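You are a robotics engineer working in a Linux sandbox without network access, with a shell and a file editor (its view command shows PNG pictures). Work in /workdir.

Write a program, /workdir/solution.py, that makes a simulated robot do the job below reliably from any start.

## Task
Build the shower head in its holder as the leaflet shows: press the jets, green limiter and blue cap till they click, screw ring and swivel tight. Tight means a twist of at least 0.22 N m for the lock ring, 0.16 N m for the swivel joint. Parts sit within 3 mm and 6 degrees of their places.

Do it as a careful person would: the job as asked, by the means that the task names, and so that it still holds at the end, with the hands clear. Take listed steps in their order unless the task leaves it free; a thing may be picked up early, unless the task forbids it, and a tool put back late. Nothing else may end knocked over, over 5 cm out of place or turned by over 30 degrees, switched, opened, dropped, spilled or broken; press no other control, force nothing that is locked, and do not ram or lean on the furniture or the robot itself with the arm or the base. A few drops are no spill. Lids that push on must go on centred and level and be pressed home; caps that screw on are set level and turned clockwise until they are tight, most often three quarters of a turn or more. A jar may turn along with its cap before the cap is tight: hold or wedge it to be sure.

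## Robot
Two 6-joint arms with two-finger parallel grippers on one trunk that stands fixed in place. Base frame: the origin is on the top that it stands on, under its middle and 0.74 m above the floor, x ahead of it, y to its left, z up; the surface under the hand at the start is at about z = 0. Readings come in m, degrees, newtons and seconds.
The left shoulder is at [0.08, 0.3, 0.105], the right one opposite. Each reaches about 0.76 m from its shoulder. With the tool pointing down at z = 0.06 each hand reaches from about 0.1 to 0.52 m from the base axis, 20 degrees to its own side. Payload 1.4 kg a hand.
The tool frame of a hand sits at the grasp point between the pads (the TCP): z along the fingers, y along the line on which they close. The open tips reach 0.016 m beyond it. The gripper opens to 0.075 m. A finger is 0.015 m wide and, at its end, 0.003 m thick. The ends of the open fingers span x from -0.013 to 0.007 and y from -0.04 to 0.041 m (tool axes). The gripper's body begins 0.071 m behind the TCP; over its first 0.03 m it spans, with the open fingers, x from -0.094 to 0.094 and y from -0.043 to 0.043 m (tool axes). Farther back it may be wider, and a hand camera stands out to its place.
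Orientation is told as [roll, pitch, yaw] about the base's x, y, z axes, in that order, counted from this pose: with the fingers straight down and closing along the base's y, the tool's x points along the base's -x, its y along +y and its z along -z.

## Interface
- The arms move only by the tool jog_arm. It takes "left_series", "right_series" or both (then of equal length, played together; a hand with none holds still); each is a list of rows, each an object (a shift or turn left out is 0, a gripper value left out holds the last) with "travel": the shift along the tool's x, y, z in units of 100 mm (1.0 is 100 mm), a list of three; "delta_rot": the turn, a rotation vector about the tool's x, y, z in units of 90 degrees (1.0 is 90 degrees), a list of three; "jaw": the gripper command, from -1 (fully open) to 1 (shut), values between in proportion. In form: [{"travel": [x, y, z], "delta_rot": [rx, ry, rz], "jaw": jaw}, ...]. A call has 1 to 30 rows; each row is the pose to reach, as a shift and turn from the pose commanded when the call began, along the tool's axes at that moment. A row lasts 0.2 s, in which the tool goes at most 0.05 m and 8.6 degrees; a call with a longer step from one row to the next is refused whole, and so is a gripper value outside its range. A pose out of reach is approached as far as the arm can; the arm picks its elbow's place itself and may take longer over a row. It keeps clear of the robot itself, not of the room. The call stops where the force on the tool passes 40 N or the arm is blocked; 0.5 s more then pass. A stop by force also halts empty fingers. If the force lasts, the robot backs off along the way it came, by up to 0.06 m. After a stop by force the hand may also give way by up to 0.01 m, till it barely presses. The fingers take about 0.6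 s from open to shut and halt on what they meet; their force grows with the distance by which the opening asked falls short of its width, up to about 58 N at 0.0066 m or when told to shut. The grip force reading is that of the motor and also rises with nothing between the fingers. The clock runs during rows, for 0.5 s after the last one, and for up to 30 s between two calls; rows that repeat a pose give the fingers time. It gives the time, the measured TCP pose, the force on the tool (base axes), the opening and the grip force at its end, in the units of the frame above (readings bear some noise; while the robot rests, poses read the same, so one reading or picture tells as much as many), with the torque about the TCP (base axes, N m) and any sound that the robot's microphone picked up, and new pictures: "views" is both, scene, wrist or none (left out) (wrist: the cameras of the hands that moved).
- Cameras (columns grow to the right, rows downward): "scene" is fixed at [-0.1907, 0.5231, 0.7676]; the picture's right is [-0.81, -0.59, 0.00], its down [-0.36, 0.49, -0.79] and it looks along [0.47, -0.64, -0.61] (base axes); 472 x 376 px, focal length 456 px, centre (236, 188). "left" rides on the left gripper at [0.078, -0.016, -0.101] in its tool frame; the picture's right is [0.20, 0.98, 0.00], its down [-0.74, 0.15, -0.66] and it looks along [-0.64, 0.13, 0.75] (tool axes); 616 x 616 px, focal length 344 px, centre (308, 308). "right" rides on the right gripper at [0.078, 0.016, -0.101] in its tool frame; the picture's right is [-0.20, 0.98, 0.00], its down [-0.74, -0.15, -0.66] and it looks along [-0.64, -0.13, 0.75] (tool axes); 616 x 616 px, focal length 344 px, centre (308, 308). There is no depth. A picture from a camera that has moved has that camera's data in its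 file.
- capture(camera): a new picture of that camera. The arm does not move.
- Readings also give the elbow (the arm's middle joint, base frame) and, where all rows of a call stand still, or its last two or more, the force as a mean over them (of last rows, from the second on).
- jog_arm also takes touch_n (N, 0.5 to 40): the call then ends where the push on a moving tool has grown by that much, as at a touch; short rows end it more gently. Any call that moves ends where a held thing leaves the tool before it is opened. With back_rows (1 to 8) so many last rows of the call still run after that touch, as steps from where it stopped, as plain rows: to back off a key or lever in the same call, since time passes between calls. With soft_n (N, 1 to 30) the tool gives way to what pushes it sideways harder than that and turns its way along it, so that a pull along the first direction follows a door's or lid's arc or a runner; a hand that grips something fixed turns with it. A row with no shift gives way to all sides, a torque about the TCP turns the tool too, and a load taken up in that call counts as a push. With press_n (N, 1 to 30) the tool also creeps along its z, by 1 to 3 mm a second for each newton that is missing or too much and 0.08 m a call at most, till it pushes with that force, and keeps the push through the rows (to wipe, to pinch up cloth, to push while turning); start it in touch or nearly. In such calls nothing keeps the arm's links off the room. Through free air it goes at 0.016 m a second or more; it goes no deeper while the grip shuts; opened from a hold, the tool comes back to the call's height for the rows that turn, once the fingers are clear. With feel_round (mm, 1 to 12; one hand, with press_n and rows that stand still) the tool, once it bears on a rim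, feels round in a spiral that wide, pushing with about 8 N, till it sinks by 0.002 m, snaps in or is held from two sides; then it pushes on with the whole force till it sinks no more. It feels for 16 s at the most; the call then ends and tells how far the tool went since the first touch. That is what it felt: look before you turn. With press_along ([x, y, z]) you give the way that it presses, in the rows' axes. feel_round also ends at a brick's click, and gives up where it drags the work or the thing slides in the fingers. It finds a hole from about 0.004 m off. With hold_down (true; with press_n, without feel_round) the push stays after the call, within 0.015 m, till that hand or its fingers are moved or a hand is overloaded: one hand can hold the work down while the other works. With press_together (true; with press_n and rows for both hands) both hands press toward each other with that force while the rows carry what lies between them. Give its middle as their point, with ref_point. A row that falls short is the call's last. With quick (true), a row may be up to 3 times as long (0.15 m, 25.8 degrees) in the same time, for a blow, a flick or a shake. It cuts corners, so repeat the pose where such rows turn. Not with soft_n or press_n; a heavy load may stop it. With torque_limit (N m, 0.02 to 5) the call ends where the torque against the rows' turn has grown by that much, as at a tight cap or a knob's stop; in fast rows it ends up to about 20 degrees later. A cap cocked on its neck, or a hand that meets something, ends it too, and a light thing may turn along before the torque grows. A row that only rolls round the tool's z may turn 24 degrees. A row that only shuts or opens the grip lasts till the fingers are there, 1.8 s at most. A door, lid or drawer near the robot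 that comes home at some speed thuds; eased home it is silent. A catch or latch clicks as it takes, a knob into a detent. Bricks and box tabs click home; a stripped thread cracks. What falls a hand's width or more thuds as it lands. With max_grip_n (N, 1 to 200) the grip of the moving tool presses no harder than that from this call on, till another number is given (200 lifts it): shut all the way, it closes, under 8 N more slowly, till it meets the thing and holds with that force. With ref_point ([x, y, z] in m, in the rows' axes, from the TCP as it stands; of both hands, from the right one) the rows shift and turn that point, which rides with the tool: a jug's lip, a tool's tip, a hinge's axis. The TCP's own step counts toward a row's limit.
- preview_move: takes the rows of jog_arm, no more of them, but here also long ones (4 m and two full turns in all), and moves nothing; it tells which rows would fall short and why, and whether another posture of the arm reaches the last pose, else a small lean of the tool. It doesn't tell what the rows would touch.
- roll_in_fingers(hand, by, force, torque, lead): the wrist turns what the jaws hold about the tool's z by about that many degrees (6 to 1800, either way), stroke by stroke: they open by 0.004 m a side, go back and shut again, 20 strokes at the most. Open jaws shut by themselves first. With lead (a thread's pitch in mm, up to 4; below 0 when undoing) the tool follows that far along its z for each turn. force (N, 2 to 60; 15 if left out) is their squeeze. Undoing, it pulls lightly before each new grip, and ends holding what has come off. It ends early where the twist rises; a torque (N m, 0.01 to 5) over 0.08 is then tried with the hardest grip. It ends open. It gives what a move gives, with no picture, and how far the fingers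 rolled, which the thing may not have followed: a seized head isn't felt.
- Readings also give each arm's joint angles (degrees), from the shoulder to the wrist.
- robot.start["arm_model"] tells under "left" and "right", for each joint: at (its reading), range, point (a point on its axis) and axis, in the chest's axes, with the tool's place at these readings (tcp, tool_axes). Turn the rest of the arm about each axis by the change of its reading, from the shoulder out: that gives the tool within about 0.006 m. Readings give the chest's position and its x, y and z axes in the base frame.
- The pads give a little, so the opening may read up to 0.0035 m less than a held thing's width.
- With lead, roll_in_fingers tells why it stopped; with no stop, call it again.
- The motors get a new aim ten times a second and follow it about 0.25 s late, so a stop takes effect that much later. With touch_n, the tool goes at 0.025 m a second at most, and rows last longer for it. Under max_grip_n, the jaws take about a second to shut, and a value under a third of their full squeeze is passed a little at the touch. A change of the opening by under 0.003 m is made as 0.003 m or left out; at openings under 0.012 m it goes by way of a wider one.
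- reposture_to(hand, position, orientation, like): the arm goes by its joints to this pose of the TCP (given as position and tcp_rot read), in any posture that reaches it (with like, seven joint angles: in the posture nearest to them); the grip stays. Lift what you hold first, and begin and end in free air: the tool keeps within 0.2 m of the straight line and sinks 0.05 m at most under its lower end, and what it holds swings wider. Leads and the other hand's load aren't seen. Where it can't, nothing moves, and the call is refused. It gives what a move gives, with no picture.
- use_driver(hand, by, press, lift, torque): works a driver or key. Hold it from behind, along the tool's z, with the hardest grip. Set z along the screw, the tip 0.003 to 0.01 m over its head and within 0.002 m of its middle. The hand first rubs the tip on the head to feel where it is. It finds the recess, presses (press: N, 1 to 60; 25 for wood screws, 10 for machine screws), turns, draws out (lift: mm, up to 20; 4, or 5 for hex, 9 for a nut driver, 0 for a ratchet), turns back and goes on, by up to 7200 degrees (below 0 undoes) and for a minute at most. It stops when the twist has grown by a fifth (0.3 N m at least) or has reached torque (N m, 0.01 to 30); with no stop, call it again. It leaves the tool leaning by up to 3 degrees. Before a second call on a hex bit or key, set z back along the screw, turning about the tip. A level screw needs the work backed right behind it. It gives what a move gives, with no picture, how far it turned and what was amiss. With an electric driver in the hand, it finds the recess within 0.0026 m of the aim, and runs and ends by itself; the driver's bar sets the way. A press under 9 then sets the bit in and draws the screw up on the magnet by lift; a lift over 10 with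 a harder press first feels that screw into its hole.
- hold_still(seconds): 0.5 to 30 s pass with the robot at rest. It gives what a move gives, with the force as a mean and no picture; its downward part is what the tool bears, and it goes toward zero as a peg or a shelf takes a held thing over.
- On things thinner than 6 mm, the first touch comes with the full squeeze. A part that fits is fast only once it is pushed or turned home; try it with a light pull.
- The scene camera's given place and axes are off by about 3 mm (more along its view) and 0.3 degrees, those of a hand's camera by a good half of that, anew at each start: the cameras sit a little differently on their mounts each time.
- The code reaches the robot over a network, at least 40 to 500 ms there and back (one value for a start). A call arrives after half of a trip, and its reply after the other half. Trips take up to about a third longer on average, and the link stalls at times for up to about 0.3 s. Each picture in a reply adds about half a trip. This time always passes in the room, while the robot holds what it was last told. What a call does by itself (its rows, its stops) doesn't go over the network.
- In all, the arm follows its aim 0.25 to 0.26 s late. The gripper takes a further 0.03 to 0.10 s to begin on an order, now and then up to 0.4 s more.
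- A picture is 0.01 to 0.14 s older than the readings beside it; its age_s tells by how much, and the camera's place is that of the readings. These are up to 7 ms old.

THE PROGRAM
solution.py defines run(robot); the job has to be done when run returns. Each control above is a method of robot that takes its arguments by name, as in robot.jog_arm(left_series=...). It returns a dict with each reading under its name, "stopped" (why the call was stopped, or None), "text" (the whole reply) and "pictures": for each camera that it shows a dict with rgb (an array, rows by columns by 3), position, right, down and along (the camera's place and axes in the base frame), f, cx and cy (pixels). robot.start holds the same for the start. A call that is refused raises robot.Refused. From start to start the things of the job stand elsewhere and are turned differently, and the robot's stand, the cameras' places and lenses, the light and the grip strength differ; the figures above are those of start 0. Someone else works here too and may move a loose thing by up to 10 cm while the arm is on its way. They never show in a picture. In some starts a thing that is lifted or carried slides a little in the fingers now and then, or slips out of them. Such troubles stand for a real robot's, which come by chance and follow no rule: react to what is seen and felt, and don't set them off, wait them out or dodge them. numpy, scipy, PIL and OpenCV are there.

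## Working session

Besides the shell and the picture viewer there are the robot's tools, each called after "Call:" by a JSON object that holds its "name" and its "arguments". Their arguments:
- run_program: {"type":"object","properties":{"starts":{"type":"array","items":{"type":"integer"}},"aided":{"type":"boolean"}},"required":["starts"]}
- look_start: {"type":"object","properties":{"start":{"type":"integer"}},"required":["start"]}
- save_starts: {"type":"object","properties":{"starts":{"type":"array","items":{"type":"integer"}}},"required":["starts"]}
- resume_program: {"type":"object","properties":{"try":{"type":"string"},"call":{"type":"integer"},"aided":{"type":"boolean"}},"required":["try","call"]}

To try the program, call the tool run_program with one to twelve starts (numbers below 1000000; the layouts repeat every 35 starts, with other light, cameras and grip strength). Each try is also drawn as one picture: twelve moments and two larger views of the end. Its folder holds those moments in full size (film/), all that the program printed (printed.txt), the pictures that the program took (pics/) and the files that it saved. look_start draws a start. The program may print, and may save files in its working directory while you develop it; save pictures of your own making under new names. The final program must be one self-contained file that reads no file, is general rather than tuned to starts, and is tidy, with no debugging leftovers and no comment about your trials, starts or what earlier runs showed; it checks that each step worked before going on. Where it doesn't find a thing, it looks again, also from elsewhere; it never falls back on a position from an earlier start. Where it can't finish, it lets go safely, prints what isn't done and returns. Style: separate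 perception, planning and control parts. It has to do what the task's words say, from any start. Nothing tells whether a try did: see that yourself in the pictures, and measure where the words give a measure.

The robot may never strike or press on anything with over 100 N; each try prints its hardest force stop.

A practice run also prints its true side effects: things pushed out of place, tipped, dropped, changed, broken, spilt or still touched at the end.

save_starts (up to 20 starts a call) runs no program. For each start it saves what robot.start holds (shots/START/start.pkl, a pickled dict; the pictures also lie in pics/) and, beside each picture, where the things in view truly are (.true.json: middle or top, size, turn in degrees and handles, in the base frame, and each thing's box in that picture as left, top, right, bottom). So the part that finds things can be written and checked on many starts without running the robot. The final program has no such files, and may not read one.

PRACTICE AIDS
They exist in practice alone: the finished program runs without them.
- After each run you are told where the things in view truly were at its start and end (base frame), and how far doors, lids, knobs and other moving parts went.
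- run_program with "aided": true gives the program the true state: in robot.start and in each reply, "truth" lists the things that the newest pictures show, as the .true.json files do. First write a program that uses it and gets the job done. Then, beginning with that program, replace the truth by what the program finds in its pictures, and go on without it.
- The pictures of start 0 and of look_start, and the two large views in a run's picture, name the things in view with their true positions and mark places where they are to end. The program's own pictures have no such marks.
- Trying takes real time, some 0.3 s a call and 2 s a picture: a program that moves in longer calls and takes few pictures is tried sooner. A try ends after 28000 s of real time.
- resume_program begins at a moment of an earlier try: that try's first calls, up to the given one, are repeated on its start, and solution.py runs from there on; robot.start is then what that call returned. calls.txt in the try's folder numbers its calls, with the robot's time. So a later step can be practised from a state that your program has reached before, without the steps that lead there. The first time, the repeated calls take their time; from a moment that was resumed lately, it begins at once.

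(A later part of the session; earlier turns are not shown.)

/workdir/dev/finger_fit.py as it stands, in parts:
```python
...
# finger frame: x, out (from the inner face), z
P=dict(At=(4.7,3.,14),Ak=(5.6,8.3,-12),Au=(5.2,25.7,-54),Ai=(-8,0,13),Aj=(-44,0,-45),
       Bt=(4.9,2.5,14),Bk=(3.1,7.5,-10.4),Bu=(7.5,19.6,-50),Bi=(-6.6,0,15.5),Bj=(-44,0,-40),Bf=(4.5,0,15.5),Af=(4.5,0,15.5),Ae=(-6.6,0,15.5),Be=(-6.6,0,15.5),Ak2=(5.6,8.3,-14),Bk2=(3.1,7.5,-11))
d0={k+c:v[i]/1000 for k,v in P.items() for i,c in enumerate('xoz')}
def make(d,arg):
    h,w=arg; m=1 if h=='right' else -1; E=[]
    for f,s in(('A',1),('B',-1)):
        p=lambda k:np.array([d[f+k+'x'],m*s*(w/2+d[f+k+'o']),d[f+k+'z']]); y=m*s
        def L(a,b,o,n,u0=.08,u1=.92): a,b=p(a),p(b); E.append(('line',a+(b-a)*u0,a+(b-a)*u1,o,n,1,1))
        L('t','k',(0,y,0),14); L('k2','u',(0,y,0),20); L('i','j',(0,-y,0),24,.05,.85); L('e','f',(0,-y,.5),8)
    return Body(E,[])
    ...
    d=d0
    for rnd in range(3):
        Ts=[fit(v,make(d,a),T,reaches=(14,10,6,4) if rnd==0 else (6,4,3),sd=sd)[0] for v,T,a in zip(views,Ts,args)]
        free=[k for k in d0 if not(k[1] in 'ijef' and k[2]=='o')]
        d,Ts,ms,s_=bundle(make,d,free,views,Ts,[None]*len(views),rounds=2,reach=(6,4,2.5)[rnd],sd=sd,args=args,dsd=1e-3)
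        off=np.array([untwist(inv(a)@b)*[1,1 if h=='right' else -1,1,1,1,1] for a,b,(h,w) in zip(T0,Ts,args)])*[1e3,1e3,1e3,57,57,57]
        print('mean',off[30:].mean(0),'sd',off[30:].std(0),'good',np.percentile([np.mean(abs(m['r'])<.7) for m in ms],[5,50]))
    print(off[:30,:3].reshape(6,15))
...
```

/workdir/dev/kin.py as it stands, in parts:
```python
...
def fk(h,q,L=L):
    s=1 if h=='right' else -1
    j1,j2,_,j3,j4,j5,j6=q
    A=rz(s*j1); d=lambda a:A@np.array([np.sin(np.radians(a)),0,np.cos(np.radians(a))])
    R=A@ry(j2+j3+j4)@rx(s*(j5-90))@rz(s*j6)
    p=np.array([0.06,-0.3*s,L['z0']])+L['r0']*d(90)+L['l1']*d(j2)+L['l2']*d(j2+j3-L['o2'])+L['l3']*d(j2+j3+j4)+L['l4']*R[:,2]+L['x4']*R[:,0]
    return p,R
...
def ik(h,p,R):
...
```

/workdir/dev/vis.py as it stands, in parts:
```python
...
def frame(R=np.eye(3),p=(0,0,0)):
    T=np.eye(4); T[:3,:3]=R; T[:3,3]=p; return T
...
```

View /workdir/tmp/a.png

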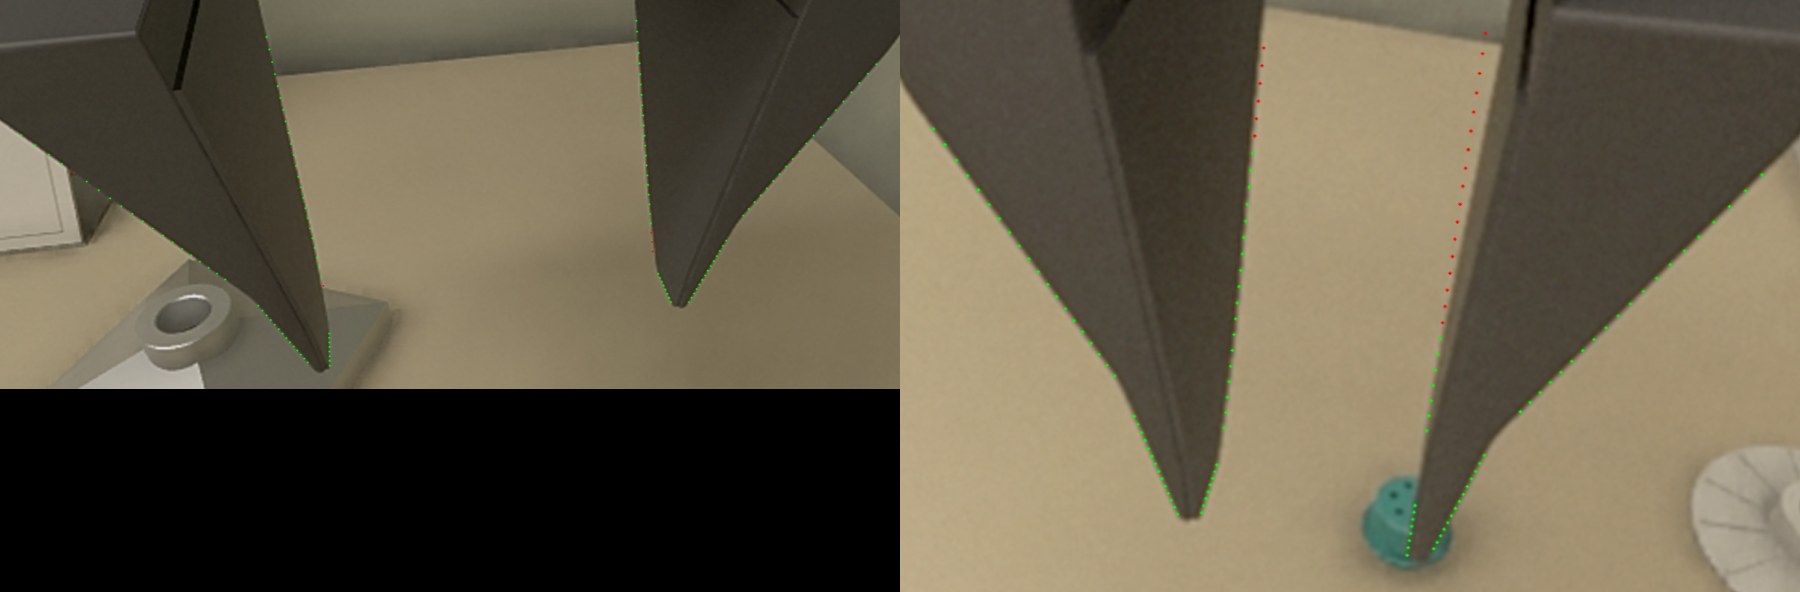

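```bash
cd /workdir/dev; export OMP_NUM_THREADS=1 OPENBLAS_NUM_THREADS=1; python3 - <<'E'
s=open('finger_fit.py').read()
s=s.replace("Ai=(-8,0,13),Aj=(-44,0,-45)","Ai=(-7,.7,13),Aj=(-40,3,-35)").replace("Bj=(-44,0,-40)","Bj=(-40,2,-35)")
s=s.replace("free=[k for k in d0 if not(k[1] in 'ijef' and k[2]=='o')]","free=list(d0)").replace("for rnd in range(3):","for rnd in range(6):").replace("(6,4,2.5)[rnd]","(8,8,5,4,2.5,2.5)[rnd]").replace("dsd=1e-3","dsd=2e-3").replace("L('i','j',(0,-y,0),24,.05,.85)","L('i','j',(0,-y,0),24,.12,.9)")
s=s.replace("        print('mean'","        mu=off[30:].mean(0)/1000\n        for k in P: d[k+'x']+=mu[0]; d[k+'z']+=mu[2]; d[k+'o']+=mu[1]*(1 if k[0]=='A' else -1)\n        Ts=[T@frame(p=-mu[:3]*[1,1 if a[0]=='right' else -1,1]) for T,a in zip(Ts,args)]\n        print('mean'")
open('finger_fit.py','w').write(s)
E
python3 finger_fit.py | tail -9
```

```text
mean [-0.01  0.01  0.   -0.    0.04 -0.03] sd [1.88 1.42 1.78 0.12 0.14 0.11] good [0.93 0.97]
[[-1.47  0.6   0.48 -1.44  0.68  0.4  -1.38  0.75  0.26 -1.4   0.77  0.21 -1.22  0.78 -0.02]
 [-1.87  0.75 -2.07 -1.94  0.76 -1.84 -1.87  0.65 -2.09 -1.79  0.67 -2.01 -1.54  0.77 -2.71]
 [ 0.82 -0.81  3.14  0.73 -0.83  2.75  0.93 -0.75  2.15  0.88 -0.84  2.49  0.38 -0.28  3.68]
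 [-2.51  0.93  0.37 -2.37  0.89 -0.02 -2.28  0.94 -0.43 -2.39  0.94 -0.15 -2.33  1.03 -0.38]
 [-0.24 -1.02  2.38 -0.45 -1.05  2.23 -0.45 -1.03  2.11 -0.51 -1.01  2.24 -2.07 -1.46  4.94]
 [ 2.56  2.67 -2.31  2.3   2.96 -2.14  2.35  3.03 -2.21  2.36  3.09 -2.24  2.48  2.99 -2.39]]
{'At': (6.21, 2.61, 16.68), 'Ak': (6.05, 7.4, -9.46), 'Au': (5.63, 24.87, -51.42), 'Ai': (-4.97, -0.51, 14.51), 'Aj': (-45.03, 2.16, -28.49), 'Bt': (5.63, 2.72, 16.45), 'Bk': (5.81, 6.92, -8.26), 'Bu': (6.32, 21.93, -47.23), 'Bi': (-4.8, -0.58, 17.09), 'Bj': (-44.93, 1.54, -28.84), 'Bf': (5.12, 0.08, 16.18), 'Af': (5.1, 0.11, 14.66), 'Ae': (-6.0, 0.08, 14.16), 'Be': (-5.98, 0.05, 16.04), 'Ak2': (6.04, 7.67, -11.34), 'Bk2': (5.89, 6.42, -8.91)}
[0.16, 0.15, 0.29, 0.29, 0.1, 0.15, 0.3, 0.12]
```

```bash
cd /workdir/dev; cat > stiff.py <<'E'
import pickle,numpy as np,glob
from kin import *
np.set_printoptions(suppress=True,linewidth=200,precision=2)
I=[0,1,3,4,5,6]
def jacob(h,q):
    p,R=fk(h,q); J=[]
    for i in I:
        q2=q.copy(); q2[i]+=1e-3; p2,R2=fk(h,q2); J.append(np.r_[p2-p,Rot.from_matrix(R2@R.T).as_rotvec()]/np.radians(1e-3))
    return np.array(J).T
for f in sorted(glob.glob('../runs/00[67]*/log.pkl')):
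  L=pickle.load(open(f,'rb'))
  for h in('right','left'):
    A=[];B=[];S=[];prev=None
    for e in L:
        if e['h']!=h: continue
        q=ik(h,*e['meas']); qc=ik(h,*e['cmd']); A.append((qc-q)[I]); B.append(jacob(h,q).T@np.r_[e['F'],e['T']])
    A=np.array(A);B=np.array(B)
    k=[np.polyfit(np.radians(A[:,j]),B[:,j],1) for j in range(6)]
    print(f[8:20],h,'kp',np.array(k)[:,0],'b',np.array(k)[:,1],'lo',np.percentile(A,15,axis=0),'hi',np.percentile(A,85,axis=0))
E
python3 stiff.py
```

```text
006_start9/l right kp [-21.17  11.51 -49.65  17.51  -0.87  -3.39] b [-0.01  0.07  0.16  0.08  0.01  0.  ] lo [-0.24 -0.88 -0.52 -0.61 -0.24 -0.29] hi [0.27 0.38 0.8  0.2  0.41 0.45]
006_start9/l left kp [-10.96  19.28 -40.62  44.77  -1.82  -2.29] b [-0.11  0.16  0.03 -0.05  0.06  0.01] lo [-0.19 -1.05 -0.74 -0.52 -0.46 -0.42] hi [0.21 0.72 0.81 0.63 0.37 0.43]
007_start0/l right kp [ -9.23  15.13 -42.42  -8.63   0.78  -3.4 ] b [ 0.02  0.06  0.06  0.   -0.03  0.01] lo [-0.34 -0.57 -0.51 -0.57 -0.49 -0.56] hi [0.24 0.24 0.46 0.51 0.43 0.49]
007_start0/l left kp [ -6.49  17.67 -37.93  12.08   3.13  -2.85] b [0.01 0.07 0.13 0.2  0.01 0.01] lo [-0.2  -0.7  -0.81 -0.47 -0.47 -0.39] hi [0.28 0.76 0.67 0.47 0.37 0.54]
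007_start17/ right kp [-22.24  14.43 -54.57  33.44   3.06  -1.6 ] b [-0.02 -0.01 -0.04 -0.04 -0.01 -0.  ] lo [-0.42 -0.66 -0.59 -0.4  -0.66 -0.59] hi [0.36 0.56 0.49 0.5  0.47 0.53]
007_start17/ left kp [-18.99  15.61 -57.86   4.87   4.1   -2.44] b [-0.    0.04  0.    0.08 -0.01  0.01] lo [-0.41 -0.72 -0.55 -0.51 -0.57 -0.51] hi [0.32 0.41 0.49 0.5  0.29 0.55]
007_start33/ right kp [-18.51  16.49 -52.13  16.73   8.79  -4.34] b [ 0.02 -0.   -0.11  0.06 -0.    0.  ] lo [-0.4  -0.5  -0.83 -0.18 -0.57 -0.48] hi [0.32 0.74 0.33 0.43 0.39 0.36]
007_start33/ left kp [-13.82  13.32 -45.35  35.4    2.88  -4.14] b [ 0.01  0.06 -0.02  0.02  0.   -0.01] lo [-0.2  -0.65 -0.78 -0.28 -0.48 -0.4 ] hi [0.27 0.69 0.45 0.5  0.51 0.54]
```

```bash
cd /workdir; ls; ls dev runs tmp; wc -l dev/*.py; cat dev/kin.py dev/ctl.py
```

```text
dev
pics
runs
shots
solution.py
start0
tmp
dev:
__pycache__
ctl.py
errfit.py
finger_fit.py
holder_fit.py
kin.py
mont.py
pnp_all.py
stiff.py
vis.py

runs:
002_start1
004_start1
005_start1
006_start9
007_start0
007_start17
007_start33

tmp:
a.png
b.png
finger.pkl
lay.py
m0.png
m1.png
m2.png
pnp9.pkl
pnp_007_start0.pkl
pnp_007_start17.pkl
pnp_007_start33.pkl
   83 dev/ctl.py
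   34 dev/errfit.py
   41 dev/finger_fit.py
   48 dev/holder_fit.py
   38 dev/kin.py
   18 dev/mont.py
   19 dev/pnp_all.py
   19 dev/stiff.py
  156 dev/vis.py
  456 total
import numpy as np
from scipy.spatial.transform import Rotation as Rot
R0=np.diag([-1.,1,-1])
def rpy2R(r): return Rot.from_euler('xyz',r,degrees=True).as_matrix()@R0
def R2rpy(R): return Rot.from_matrix(R@R0).as_euler('xyz',degrees=True)
def rx(a): return Rot.from_rotvec([a,0,0],degrees=True).as_matrix()
def ry(a): return Rot.from_rotvec([0,a,0],degrees=True).as_matrix()
def rz(a): return Rot.from_rotvec([0,0,a],degrees=True).as_matrix()
L=dict(r0=0.02,z0=0.105,l1=0.264,l2=0.2523,o2=13.76,l3=0.0764,l4=0.1639,x4=0.044)
def fk(h,q,L=L):
    s=1 if h=='right' else -1
    j1,j2,_,j3,j4,j5,j6=q
    A=rz(s*j1); d=lambda a:A@np.array([np.sin(np.radians(a)),0,np.cos(np.radians(a))])
    R=A@ry(j2+j3+j4)@rx(s*(j5-90))@rz(s*j6)
    p=np.array([0.06,-0.3*s,L['z0']])+L['r0']*d(90)+L['l1']*d(j2)+L['l2']*d(j2+j3-L['o2'])+L['l3']*d(j2+j3+j4)+L['l4']*R[:,2]+L['x4']*R[:,0]
    return p,R
LO=np.array([-148,-88,0,2,-88,2,-118.]);HI=np.array([173,118,0,175,88,178,118.])
def ik(h,p,R):
    s=1 if h=='right' else -1
    W=np.array(p)-L['l4']*R[:,2]-L['x4']*R[:,0]-np.array([0.06,-0.3*s,L['z0']])
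    a=np.degrees(np.arctan2(W[1],W[0]))
    M=rz(-a)@R
    z=M[:,2]
    b=np.degrees(np.arcsin(np.clip(-z[1],-1,1)))
    phi=np.degrees(np.arctan2(z[0],z[2]))%360
    N=rx(-b)@ry(-phi)@M
    c=np.degrees(np.arctan2(N[1,0],N[0,0]))
    u=np.hypot(W[0],W[1])-L['r0']-L['l3']*np.sin(np.radians(phi)); v=W[2]-L['l3']*np.cos(np.radians(phi))
    k=(u*u+v*v-L['l1']**2-L['l2']**2)/(2*L['l1']*L['l2'])
    if abs(k)>1: return None
    e=np.arccos(k)
    j2=np.degrees(np.arctan2(u,v)-np.arctan2(L['l2']*np.sin(e),L['l1']+L['l2']*np.cos(e)))
    j3=np.degrees(e)+L['o2']
    return np.array([s*a,j2,0,j3,phi-j2-j3,90+s*b,s*c])
def margin(q):
    if q is None: return -99
    m=np.minimum(q-LO,HI-q); m[2]=99
    return m.min()
import numpy as np, pickle, time
from kin import *
class Bot:
    def __init__(s,robot):
        s.robot=robot; s.r=robot.start; s.jaw={'left':-1,'right':-1}; s.n=0; s.log=[]
    def pose(s,h): return np.array(s.r[h+'_position']),rpy2R(s.r[h+'_tcp_rot'])
    def keep(s,r,tag=''):
        s.r=r
        if r.get('pictures'):
            s.n+=1
            pickle.dump(r,open(f'shot{s.n:03d}.pkl','wb'))
        return r
    def rows(s,h,p,R,step=0.035,rot=7.5,hold=0,jaw=None):
        p0,R_=s.pose(h)
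        d=R_.T@(np.array(p)-p0); w=Rot.from_matrix(R_.T@R).as_rotvec(degrees=True)
        n=int(max(np.linalg.norm(d)/step,np.linalg.norm(w)/rot))+1
        rows=[dict(travel=list(d*10*(i+1)/n),delta_rot=list(w/90*(i+1)/n)) for i in range(n)]
        if jaw is not None:
            for r in rows: r['jaw']=jaw
        return rows+rows[-1:]*hold
    def go(s,h,p,R,views='none',jaw=None,step=0.035,hold=0,**kw):
        q=ik(h,p,R)
        if margin(q)<0: print('UNREACHABLE',p,R2rpy(R),q); return None
        rows=s.rows(h,p,R,step=step,hold=hold,jaw=jaw)
        if len(rows)>30:
            p0,R_=s.pose(h)
            s.go(h,(p0+p)/2,R_@Rot.from_rotvec(Rot.from_matrix(R_.T@R).as_rotvec()/2).as_matrix(),step=step)
            rows=s.rows(h,p,R,step=step,hold=hold,jaw=jaw)
        r=s.keep(s.robot.jog_arm(**{h+'_series':rows},views=views,**kw))
        s.say(h,p,R)
        return r
    def say(s,h,p=None,R=None):
        r=s.r; pp,RR=s.pose(h)
        e='' if p is None else f'err {np.round((pp-p)*1000,1)} {np.round(Rot.from_matrix(RR@R.T).as_rotvec(degrees=True),1)}'
        ex=[l for l in r['text'].split('\n') if not l.startswith(('left_','right_','chest','clock','right joints allow','left joints allow'))]
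        print(f"[{r['clock']}] #{s.n} {h[0]} {pp} {r[h+'_tcp_rot']} {e} F {r[h+'_contact_force']} T {r[h+'_torque']} w {r[h+'_width']} g {r[h+'_grasp_force']} {r['stopped'] or ''} {ex or ''}")
def tool(yaw,lean): return rz(yaw)@ry(-lean)@R0

def feasible(h,p,R,m=2.0):
    """lean R outward until pose is reachable"""
    s=1 if h=='right' else -1
    d=np.array([p[0]-0.06,p[1]+0.3*s,0]); d/=np.linalg.norm(d)
    ax=np.cross(d,[0,0,1.])
    for a in np.arange(0,60,1.0):
        RR=Rot.from_rotvec(ax*a,degrees=True).as_matrix()@R
        if margin(ik(h,p,RR))>=m: return RR
    return None
class Bot2(Bot):
    """exact command tracking"""
    def __init__(s,robot):
        super().__init__(robot); s.cmd={h:s.pose(h) for h in('left','right')}
    def sync(s,h,p,R):
        s.keep(s.robot.reposture_to(hand=h,position=list(p),orientation=list(R2rpy(R)))); s.cmd[h]=(np.array(p),R); s.rec(h,'sync')
    def rec(s,h,tag=''):
        s.log.append(dict(h=h,tag=tag,cmd=s.cmd[h],meas=s.pose(h),q=s.r[h+'_joint angles'],F=s.r[h+'_contact_force'],T=s.r[h+'_torque'],n=s.n,clock=s.r['clock'],text=s.r['text']))
        pickle.dump(s.log,open('log.pkl','wb'))
    def play(s,h,poses,views='none',jaw=None,tag='',quiet=False,**kw):
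        while poses:
            now,poses=poses[:30],poses[30:]
            p0,R_=s.cmd[h]
            rows=[dict(travel=list(R_.T@(p-p0)*10),delta_rot=list(Rot.from_matrix(R_.T@R).as_rotvec(degrees=True)/90)) for p,R in now]
            if jaw is not None:
                for r in rows: r['jaw']=jaw
            s.keep(s.robot.jog_arm(**{h+'_series':rows},views=views if not poses else 'none',**kw))
            s.cmd[h]=now[-1]
        s.rec(h,tag)
        if not quiet: s.say(h,*s.cmd[h])
        return s.r
    def path(s,h,p,R,step=0.03,rot=6,start=None):
        p0,R_=start or s.cmd[h]; p=np.array(p,float)
        q0,q1=ik(h,p0,R_),ik(h,p,R)
        n=int(max(np.linalg.norm(p-p0)/step,np.abs(q1-q0)[[0,5,6]].sum()/rot,Rot.from_matrix(R_.T@R).magnitude()*57.3/rot))+1
        out=[]
        for i in range(1,n+1):
            pp=p0+(p-p0)*i/n; RR=fk(h,q0+(q1-q0)*i/n)[1]
            if i<n: RR=feasible(h,pp,RR,min(2,margin(q0),margin(q1)))
            else: RR=R
            out.append((pp,RR))
        return out
    def go(s,h,p,R,hold=0,step=0.03,**kw):
        if margin(ik(h,p,R))<0.5: print('UNREACHABLE',p,R2rpy(R)); return None
        P=s.path(h,p,R,step)
        return s.play(h,P+P[-1:]*hold,**kw)
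```

```bash
cd /workdir; cat dev/vis.py dev/holder_fit.py; cat solution.py
```

```text
import numpy as np, cv2
from scipy.spatial.transform import Rotation as Rot
def frame(R=np.eye(3),p=(0,0,0)):
    T=np.eye(4); T[:3,:3]=R; T[:3,3]=p; return T
def inv(T): return frame(T[:3,:3].T,-T[:3,:3].T@T[:3,3])
def apply(T,P): return np.asarray(P)@T[:3,:3].T+T[:3,3]
def twist(x): return frame(Rot.from_rotvec(x[3:]).as_matrix(),x[:3])
def untwist(T): return np.r_[T[:3,3],Rot.from_matrix(T[:3,:3]).as_rotvec()]
class View:
    def __init__(s,pic):
        s.rgb=np.ascontiguousarray(pic['rgb']); s.f=float(pic['f']); s.c=np.array([pic['cx'],pic['cy']])-0.5
        R=Rot.from_matrix(np.stack([pic['right'],pic['down'],pic['along']],1)).as_matrix()
        s.told=frame(R,pic['position'])
        s.lab=cv2.cvtColor(s.rgb.astype(np.float32)/255,cv2.COLOR_RGB2Lab)
        s.size=np.array(s.rgb.shape[1::-1])
    def pix(s,X): return X[...,:2]/np.maximum(X[...,2:],1e-3)*s.f+s.c
    def ray(s,uv):
        uv=np.asarray(uv,float); return np.concatenate([(uv-s.c)/s.f,np.ones(uv.shape[:-1]+(1,))],-1)
def box(lo,hi):
    return np.vstack([np.eye(3),-np.eye(3)]),np.r_[hi,-np.array(lo)]
def frustum(r0,z0,r1,z1,c=(0,0),n=24,phase=0.,inner=True):
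    a=np.arange(n)*2*np.pi/n+phase; k=np.cos(np.pi/n) if inner else 1
    sl=(r1-r0)*k/(z1-z0)
    A=np.c_[np.cos(a),np.sin(a),np.full(n,-sl)]; b=r0*k-sl*z0+A[:,0]*c[0]+A[:,1]*c[1]
    m=np.hypot(1,sl)
    return np.vstack([A/m,[0,0,1],[0,0,-1]]),np.r_[b/m,z1,-z0]
def blocked(P,eye,solids,grow=-1e-4):
    out=np.zeros(len(P),bool); D=eye-P
    for A,b in solids:
        num=b+grow-P@A.T; den=D@A.T
        t=num/np.where(np.abs(den)<1e-12,1e-12,den)
        out|=np.where(den<0,t,0).max(1).clip(0)<np.where(den>=0,t,1).min(1).clip(max=1)
    return out
class Body:
    """edges: ('circle',c,r,pol,w) ('line',a,b,out,pol,w) ('limb',r0,z0,r1,z1,pol,w)"""
    def __init__(s,edges,solids): s.edges=edges; s.solids=solids
    def sample(s,eye):
        P,T,O,pol,W,I=[],[],[],[],[],[]
        for i,e in enumerate(s.edges):
            if e[0]=='circle':
                _,c,r,n,pl,w=e; a=(np.arange(n)+.5)*2*np.pi/n
                o=np.c_[np.cos(a),np.sin(a),0*a]; p=np.array(c)+r*o; t=np.c_[-o[:,1],o[:,0],0*a]
            elif e[0]=='line':
                _,a,b,o,n,pl,w=e; a=np.array(a);b=np.array(b)
                p=a+(b-a)*((np.arange(n)+.5)/n)[:,None]; t=np.tile((b-a)/np.linalg.norm(b-a),(n,1)); o=np.tile(np.array(o,float),(n,1))
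            else:
                _,r0,z0,r1,z1,n,pl,w=e
                sl=(r1-r0)/(z1-z0); d=np.hypot(*eye[:2]); k=(r0+sl*(eye[2]-z0))/max(d,1e-6)
                if abs(k)>0.98: w=0; k=np.clip(k,-.98,.98)
                a=np.repeat(np.arctan2(eye[1],eye[0])+np.arccos(k)*np.array([1,-1]),n); u=np.tile((np.arange(n)+.5)/n,2)
                o=np.c_[np.cos(a),np.sin(a),0*a]; p=o*(r0+(r1-r0)*u)[:,None]; p[:,2]=z0+(z1-z0)*u
                t=(o*sl+[0,0,1])/np.hypot(1,sl)
            P.append(p);T.append(t);O.append(o);pol.append(np.full(len(p),pl));W.append(np.full(len(p),float(w)));I.append(np.full(len(p),i))
        return [np.concatenate(x) for x in (P,T,O,pol,W,I)]
def normals(v,T,P,Tn,O):
    X=apply(T,P); uv=v.pix(X); R=T[:3,:3]
    t=v.pix(X+1e-4*Tn@R.T)-uv; o=v.pix(X+1e-4*O@R.T)-uv
    n=np.c_[t[:,1],-t[:,0]]; n/=np.linalg.norm(n,axis=1,keepdims=True)+1e-12
    n*=np.where((n*o).sum(1)<0,-1,1)[:,None]
    return X,uv,n
def strength(v,uv,n,pol,reach):
    t=np.arange(-reach-1,reach+1.01,0.5); tan=np.c_[-n[:,1],n[:,0]]
    prof=0
    for k in(-1,0,1):
        q=(uv[:,None]+t[None,:,None]*n[:,None]+k*tan[:,None]).astype(np.float32)
        prof=prof+cv2.remap(v.lab,q[...,0],q[...,1],cv2.INTER_LINEAR,borderMode=cv2.BORDER_REPLICATE)/3
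    g=(prof[:,3:-1]-prof[:,1:-3])*.5+(prof[:,4:]-prof[:,:-4])*.25
    S=np.where(pol[:,None]==0,np.linalg.norm(g*[1,1.3,1.3],axis=2),np.maximum(g[...,0]*pol[:,None],0))
    return t[2:-2],S
def peaks(t,S,sigma):
    ok=(S[:,1:-1]>=S[:,:-2])&(S[:,1:-1]>S[:,2:])
    sc=np.where(ok,np.sqrt(S[:,1:-1])*np.exp(-.5*(t[1:-1]/sigma)**2),0)
    k=sc.argmax(1)+1; i=np.arange(len(S)); a,b,c=S[i,k-1],S[i,k],S[i,k+1]
    off=t[k]+0.5*np.clip(.5*(a-c)/np.minimum(a-2*b+c,-1e-6),-.5,.5)
    return off,np.where(sc.max(1)>0,b,0)
def measure(v,body,T,reach,mask=None,others=()):
    eye=inv(T)[:3,3]; P,Tn,O,pol,W,I=body.sample(eye)
    X,uv,n=normals(v,T,P,Tn,O)
    ok=(W>0)&(X[:,2]>0.02)&(uv>3).all(1)&(uv<v.size-4).all(1)
    ok[ok]=~blocked(P[ok],eye,body.solids)
    for b2,T2 in others:
        ok[ok]=~blocked(apply(inv(T2),X[ok]),inv(T2)[:3,3],b2.solids,grow=0.001)
    if mask is not None: ok[ok]=~mask[uv[ok,1].round().astype(int),uv[ok,0].round().astype(int)]
    idx=np.flatnonzero(ok)
    if not len(idx): return None
    t,S=strength(v,uv[idx],n[idx],pol[idx],reach)
    off,st=peaks(t,S,reach*0.7)
    return dict(idx=idx,P=P[idx],X=X[idx],uv=uv[idx],n=n[idx],off=off,st=st,w=W[idx]*st**2/(st**2+9),I=I[idx],t=t,S=S,W=W[idx])
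def jac(v,T,m):
    X=m['X']; n=m['n']
    g=np.c_[n,-(n*X[:,:2]).sum(1)/X[:,2]]*v.f/X[:,2:]; g=g@T[:3,:3]
    return np.c_[g,np.cross(m['P'],g)]
def fit(v,body,T,reaches=(10,6,4,2.5,2),mask=None,sd=(.01,.01,.01,.1,.1,.1),others=()):
    T0=T; Pr=np.diag(1/np.array(sd)**2)
    for reach in reaches:
        m=measure(v,body,T,reach,mask,others)
        if m is None: return T,None
        J=jac(v,T,m); e=untwist(inv(T0)@T); x=np.zeros(6)
        for s in np.geomspace(reach*0.7,max(reach*0.15,0.4),8):
            r=m['off']-J@x; w=m['w']/(1+(r/s)**2)**2/max(s,1)**2
            H=J.T@(J*w[:,None])+Pr; x=np.linalg.solve(H,J.T@(w*m['off'])-Pr@e)
        T=T@twist(x)
    m['r']=m['off']-J@x; m['H']=H; m['good']=float((m['w']*(np.abs(m['r'])<1)).sum()/m['W'].sum())
    return T,m
def coarse(v,body,T,span,mask=None,step=2):
    """best picture shift (as a turn of the camera)"""
    m=measure(v,body,T,2,mask); t,S=strength(v,m['uv'],m['n'],body.sample(inv(T)[:3,3])[3][m['idx']],span*1.42+2)
    S=cv2.GaussianBlur(S/(S+6),(0,0),sigmaX=3,sigmaY=0.01)
    g=np.arange(-span,span+.1,step); D=np.stack(np.meshgrid(g,g),-1).reshape(-1,2)
    k=np.rint((D@m['n'].T-t[0])*2).astype(int)
    d=D[(S[np.arange(len(S))[None],k]@m['W']).argmax()]
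    a=v.ray(m['uv'].mean(0)); b=v.ray(m['uv'].mean(0)+d)
    return frame(Rot.align_vectors([b],[a])[0].as_matrix())@T
def draw(v,ms,sc=3,crop=None,gamma=0.7):
    im=cv2.resize((255*(v.rgb[:,:,::-1]/255.)**gamma).astype(np.uint8),None,fx=sc,fy=sc,interpolation=cv2.INTER_CUBIC)
    for m in ms:
        if m is None: continue
        r=m.get('r',m['off'])
        for uv,n,o,rr,st in zip(m['uv'],m['n'],m['off'],r,m['st']):
            q=(uv+n*(o-rr)+.5)*sc-.5
            cv2.circle(im,tuple(np.rint(q*4).astype(int)),4,(0,255,0) if abs(rr)<.7 and st>2 else (0,0,255),-1,cv2.LINE_AA,2)
    if crop=='auto':
        u=np.vstack([m['uv'] for m in ms if m is not None]); lo=np.maximum(u.min(0)-12,0)*sc; hi=(u.max(0)+12)*sc
        im=im[int(lo[1]):int(hi[1]),int(lo[0]):int(hi[0])]
    elif crop is not None: im=im[int(crop[1]*sc):int(crop[3]*sc),int(crop[0]*sc):int(crop[2]*sc)]
    return np.ascontiguousarray(im[::-1,::-1])
def tile(ims,cols,size=None):
    if size: ims=[cv2.resize(i,None,fx=size/max(i.shape[:2]),fy=size/max(i.shape[:2]),interpolation=cv2.INTER_AREA) for i in ims]
    H=max(i.shape[0] for i in ims);W=max(i.shape[1] for i in ims)
    ims=[np.pad(i,((0,H-i.shape[0]),(0,W-i.shape[1]),(0,0))) for i in ims]
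    while len(ims)%cols: ims.append(ims[0]*0)
    return np.vstack([np.hstack(ims[i:i+cols]) for i in range(0,len(ims),cols)])
def bundle(make,dims,free,views,Ts,masks,rounds=3,reach=2.5,sd=(.01,.01,.01,.1,.1,.1),others=None,dsd=3e-3,args=None):
    """fit dimensions and poses"""
    dims=dict(dims); T0=list(Ts); Ts=list(Ts); Pr=np.diag(1/np.array(sd)**2)
    for it in range(rounds):
        D=[]
        for i,v in enumerate(views):
            a=(args[i],) if args else ()
            body=make(dims,*a); pert=[make({**dims,k:dims[k]+1e-5},*a) for k in free]
            m=measure(v,body,Ts[i],reach,masks[i],others[i] if others else ()); J=jac(v,Ts[i],m); eye=inv(Ts[i])[:3,3]
            Jd=np.stack([((b.sample(eye)[0][m['idx']]-m['P'])*J[:,:3]).sum(1)/1e-5 for b in pert],1)
            D.append((m,J,Jd,untwist(inv(T0[i])@Ts[i])))
        xs=[np.zeros(6) for _ in views]; d=np.zeros(len(free))
        for s in np.geomspace(reach*.7,.4,8):
            A=np.eye(len(free))/dsd**2; g=np.zeros(len(free)); keep=[]
            for (m,J,Jd,e),x in zip(D,xs):
                r=m['off']-J@x-Jd@d; w=m['w']/(1+(r/s)**2)**2
                Hi=np.linalg.inv(J.T@(J*w[:,None])+Pr); B=J.T@(Jd*w[:,None]); gp=J.T@(w*m['off'])-Pr@e
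                A+=Jd.T@(Jd*w[:,None])-B.T@Hi@B; g+=Jd.T@(w*m['off'])-B.T@Hi@gp; keep.append((Hi,B,gp))
            d=np.linalg.solve(A,g); xs=[Hi@(gp-B@d) for Hi,B,gp in keep]
        for k,dd in zip(free,d): dims[k]+=dd
        Ts=[T@twist(x) for T,x in zip(Ts,xs)]
    ms=[]
    for (m,J,Jd,e),x in zip(D,xs): m['r']=m['off']-J@x-Jd@d; ms.append(m)
    return dims,Ts,ms,np.sqrt(np.diag(np.linalg.inv(A)))
import pickle,numpy as np,cv2
from kin import *
from vis import *
np.set_printoptions(suppress=True,linewidth=200,precision=2)
d0=dict(zp=20,hp=60,hc=34,hr=9.8,bx=73.4,by=89.4,zb=10,ox=56,oy=83.5,oz=11,orr=4,zs=94,rb=6.2,rt=8.8,rs=10.5,rs2=10.3,zt=70,rc=14,zc=32,z0=0,bx0=73.4,by0=89.4,zp0=12)
d0={k:v/1000 for k,v in d0.items()}
def make(d):
    g=type('D',(),d); E=[]
    for sx,sy in((1,1),(1,-1),(-1,1),(-1,-1)):
        E.append(('circle',(sx*g.hc,sy*g.hc,g.zp),g.hr,24,1,1))
        E.append(('circle',(sx*g.ox,sy*g.oy,g.oz),g.orr,10,-1,.5))
    for s in(1,-1):
        E.append(('line',(s*g.hp,-g.hp,g.zp),(s*g.hp,g.hp,g.zp),(s,0,0),30,-1,1))
        E.append(('line',(-g.hp,s*g.hp,g.zp),(g.hp,s*g.hp,g.zp),(0,s,0),30,-1,1))
        for z,x,y,nm in((g.zb,g.bx,g.by,0),(g.z0,g.bx0,g.by0,1)):
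            E.append(('line',(s*x,-y*.97,z),(s*x,y*.97,z),(s,0,0),40,1,1))
            E.append(('line',(-x*.97,s*y,z),(x*.97,s*y,z),(0,s,0),36,1,1))
    E+=[('circle',(0,0,g.zs),g.rb,24,0,1),('circle',(0,0,g.zs),g.rt,24,0,.5),('limb',g.rs,g.zt,g.rs,g.zs-.003,8,0,1),('limb',g.rs2,g.zc,g.rs2,g.zt,10,0,1),
        ('circle',(0,0,g.zp),g.rc,30,0,1),('circle',(0,0,g.zc),g.rc,30,0,1),('limb',g.rc,g.zp,g.rc,g.zc,4,0,1)]
    S=[box((-g.bx0,-g.by0,0),(g.bx0,g.by0,g.zb)),box((-g.hp,-g.hp,g.zb),(g.hp,g.hp,g.zp)),box((-.072,-.04,g.zb),(.072,.04,.017)),box((-.04,-.072,g.zb),(.04,.072,.017)),
       frustum(g.rc,g.zp,g.rc,g.zc),frustum(g.rs2,g.zc,g.rs2,g.zs-.002)]
    class B(Body):
        def sample(s,eye):
            o=Body.sample(s,eye); P,T,O,pol,W,I=o
            near=((eye-P)*O).sum(1)>0
            W[np.isin(I,[10,11,16,17])&near]=0
            return o
    return B(E,S)
if __name__=='__main__':
    L=[e for e in pickle.load(open('../runs/006_start9/log.pkl','rb'))]
    H=frame(np.eye(3),(0.31,-0.058,0)); views=[];Ts=[];masks=[];es=[]; seen=0
    for e in L:
        if e['n']==seen or e['tag']=='jaw': seen=e['n']; continue
        seen=e['n']
        v=View(pickle.load(open(f"../runs/006_start9/shot{e['n']:03d}.pkl",'rb'))['pictures'][e['h']])
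        mask=np.zeros((616,616),bool); mask[232:]=True
        T=inv(v.told)@H; b=make(d0)
        T=coarse(v,b,T,40,mask); T,m=fit(v,b,T,mask=mask)
        views.append(v);Ts.append(T);masks.append(mask);es.append(e)
    free=[k for k in d0 if k not in('hp','zs','zt','zp0')]
    d,Ts,ms,sd=bundle(make,d0,free,views,Ts,masks,rounds=5)
    print({k:round(d[k]*1000,2) for k in free}); print(sd*1000)
    out=[]
    for v,T,m,e in zip(views,Ts,ms,es):
        C=H@inv(T); print(e['n'],e['h'],(C[:3,3]-v.told[:3,3])*1000,Rot.from_matrix(C[:3,:3]@v.told[:3,:3].T).as_rotvec(degrees=True),round(np.mean(abs(m['r'])<.7),2),len(m['r']))
        out.append((e,C,v.told))
    pickle.dump(out,open('../tmp/pnp9.pkl','wb'))
    cv2.imwrite('../tmp/a.png',tile([draw(views[i],[ms[i]],crop='auto') for i in(4,7)],2,900))
import sys; sys.path.insert(0,'/workdir/dev')
from ctl import *
def run(robot):
    b=Bot2(robot); rng=np.random.default_rng(2)
    T={t['name']:np.array(t['centre']) for t in robot.start['truth']}
    c=T['shower face plate']
    for h,N in (('right',30),('left',20)):
        s=1 if h=='right' else -1
        b.sync(h,[0.36,-0.29*s,0.16],tool(0,10))
        az=np.degrees(np.arctan2(c[1]+0.3*s,c[0]-0.06))
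        k=0
        for tries in range(5000):
            if k>=N: break
            yaw=az+rng.uniform(-100,100); lean=rng.uniform(-10,35); z=rng.uniform(0.135,0.25)
            back=(z+0.1)*np.tan(np.radians(lean+rng.uniform(18,35)))-0.1
            p=np.array([c[0],c[1],z])+rz(yaw)@[-back,rng.uniform(-0.06,0.06),0]
            if margin(ik(h,p,tool(yaw,lean)))<3 or p[0]>0.42 or np.hypot(p[0],p[1])<0.22 or np.hypot(p[0]-0.06,p[1]+0.3*s)<0.18 or p[1]*s>0.08: continue
            if (p+rz(yaw)@[-0.12,0,0])[0]>0.45 or np.linalg.norm((p+rz(yaw)@[-0.12,0,0])[:2])<0.15: continue
            k+=1
            b.go(h,p,tool(yaw,lean),views='wrist',hold=1,tag='view',quiet=True)
        b.go(h,[0.3,-0.42*s,0.15],tool(0,10))
        for j in (-1,-0.5,0.0,0.25,0.5,0.75):
            b.go(h,[0.3,-0.42*s,0.15],tool(0,10),jaw=j,hold=3,views='wrist',tag='jaw',quiet=True)
        b.go(h,[0.3,-0.42*s,0.15],tool(0,10),jaw=-1,hold=3)
```

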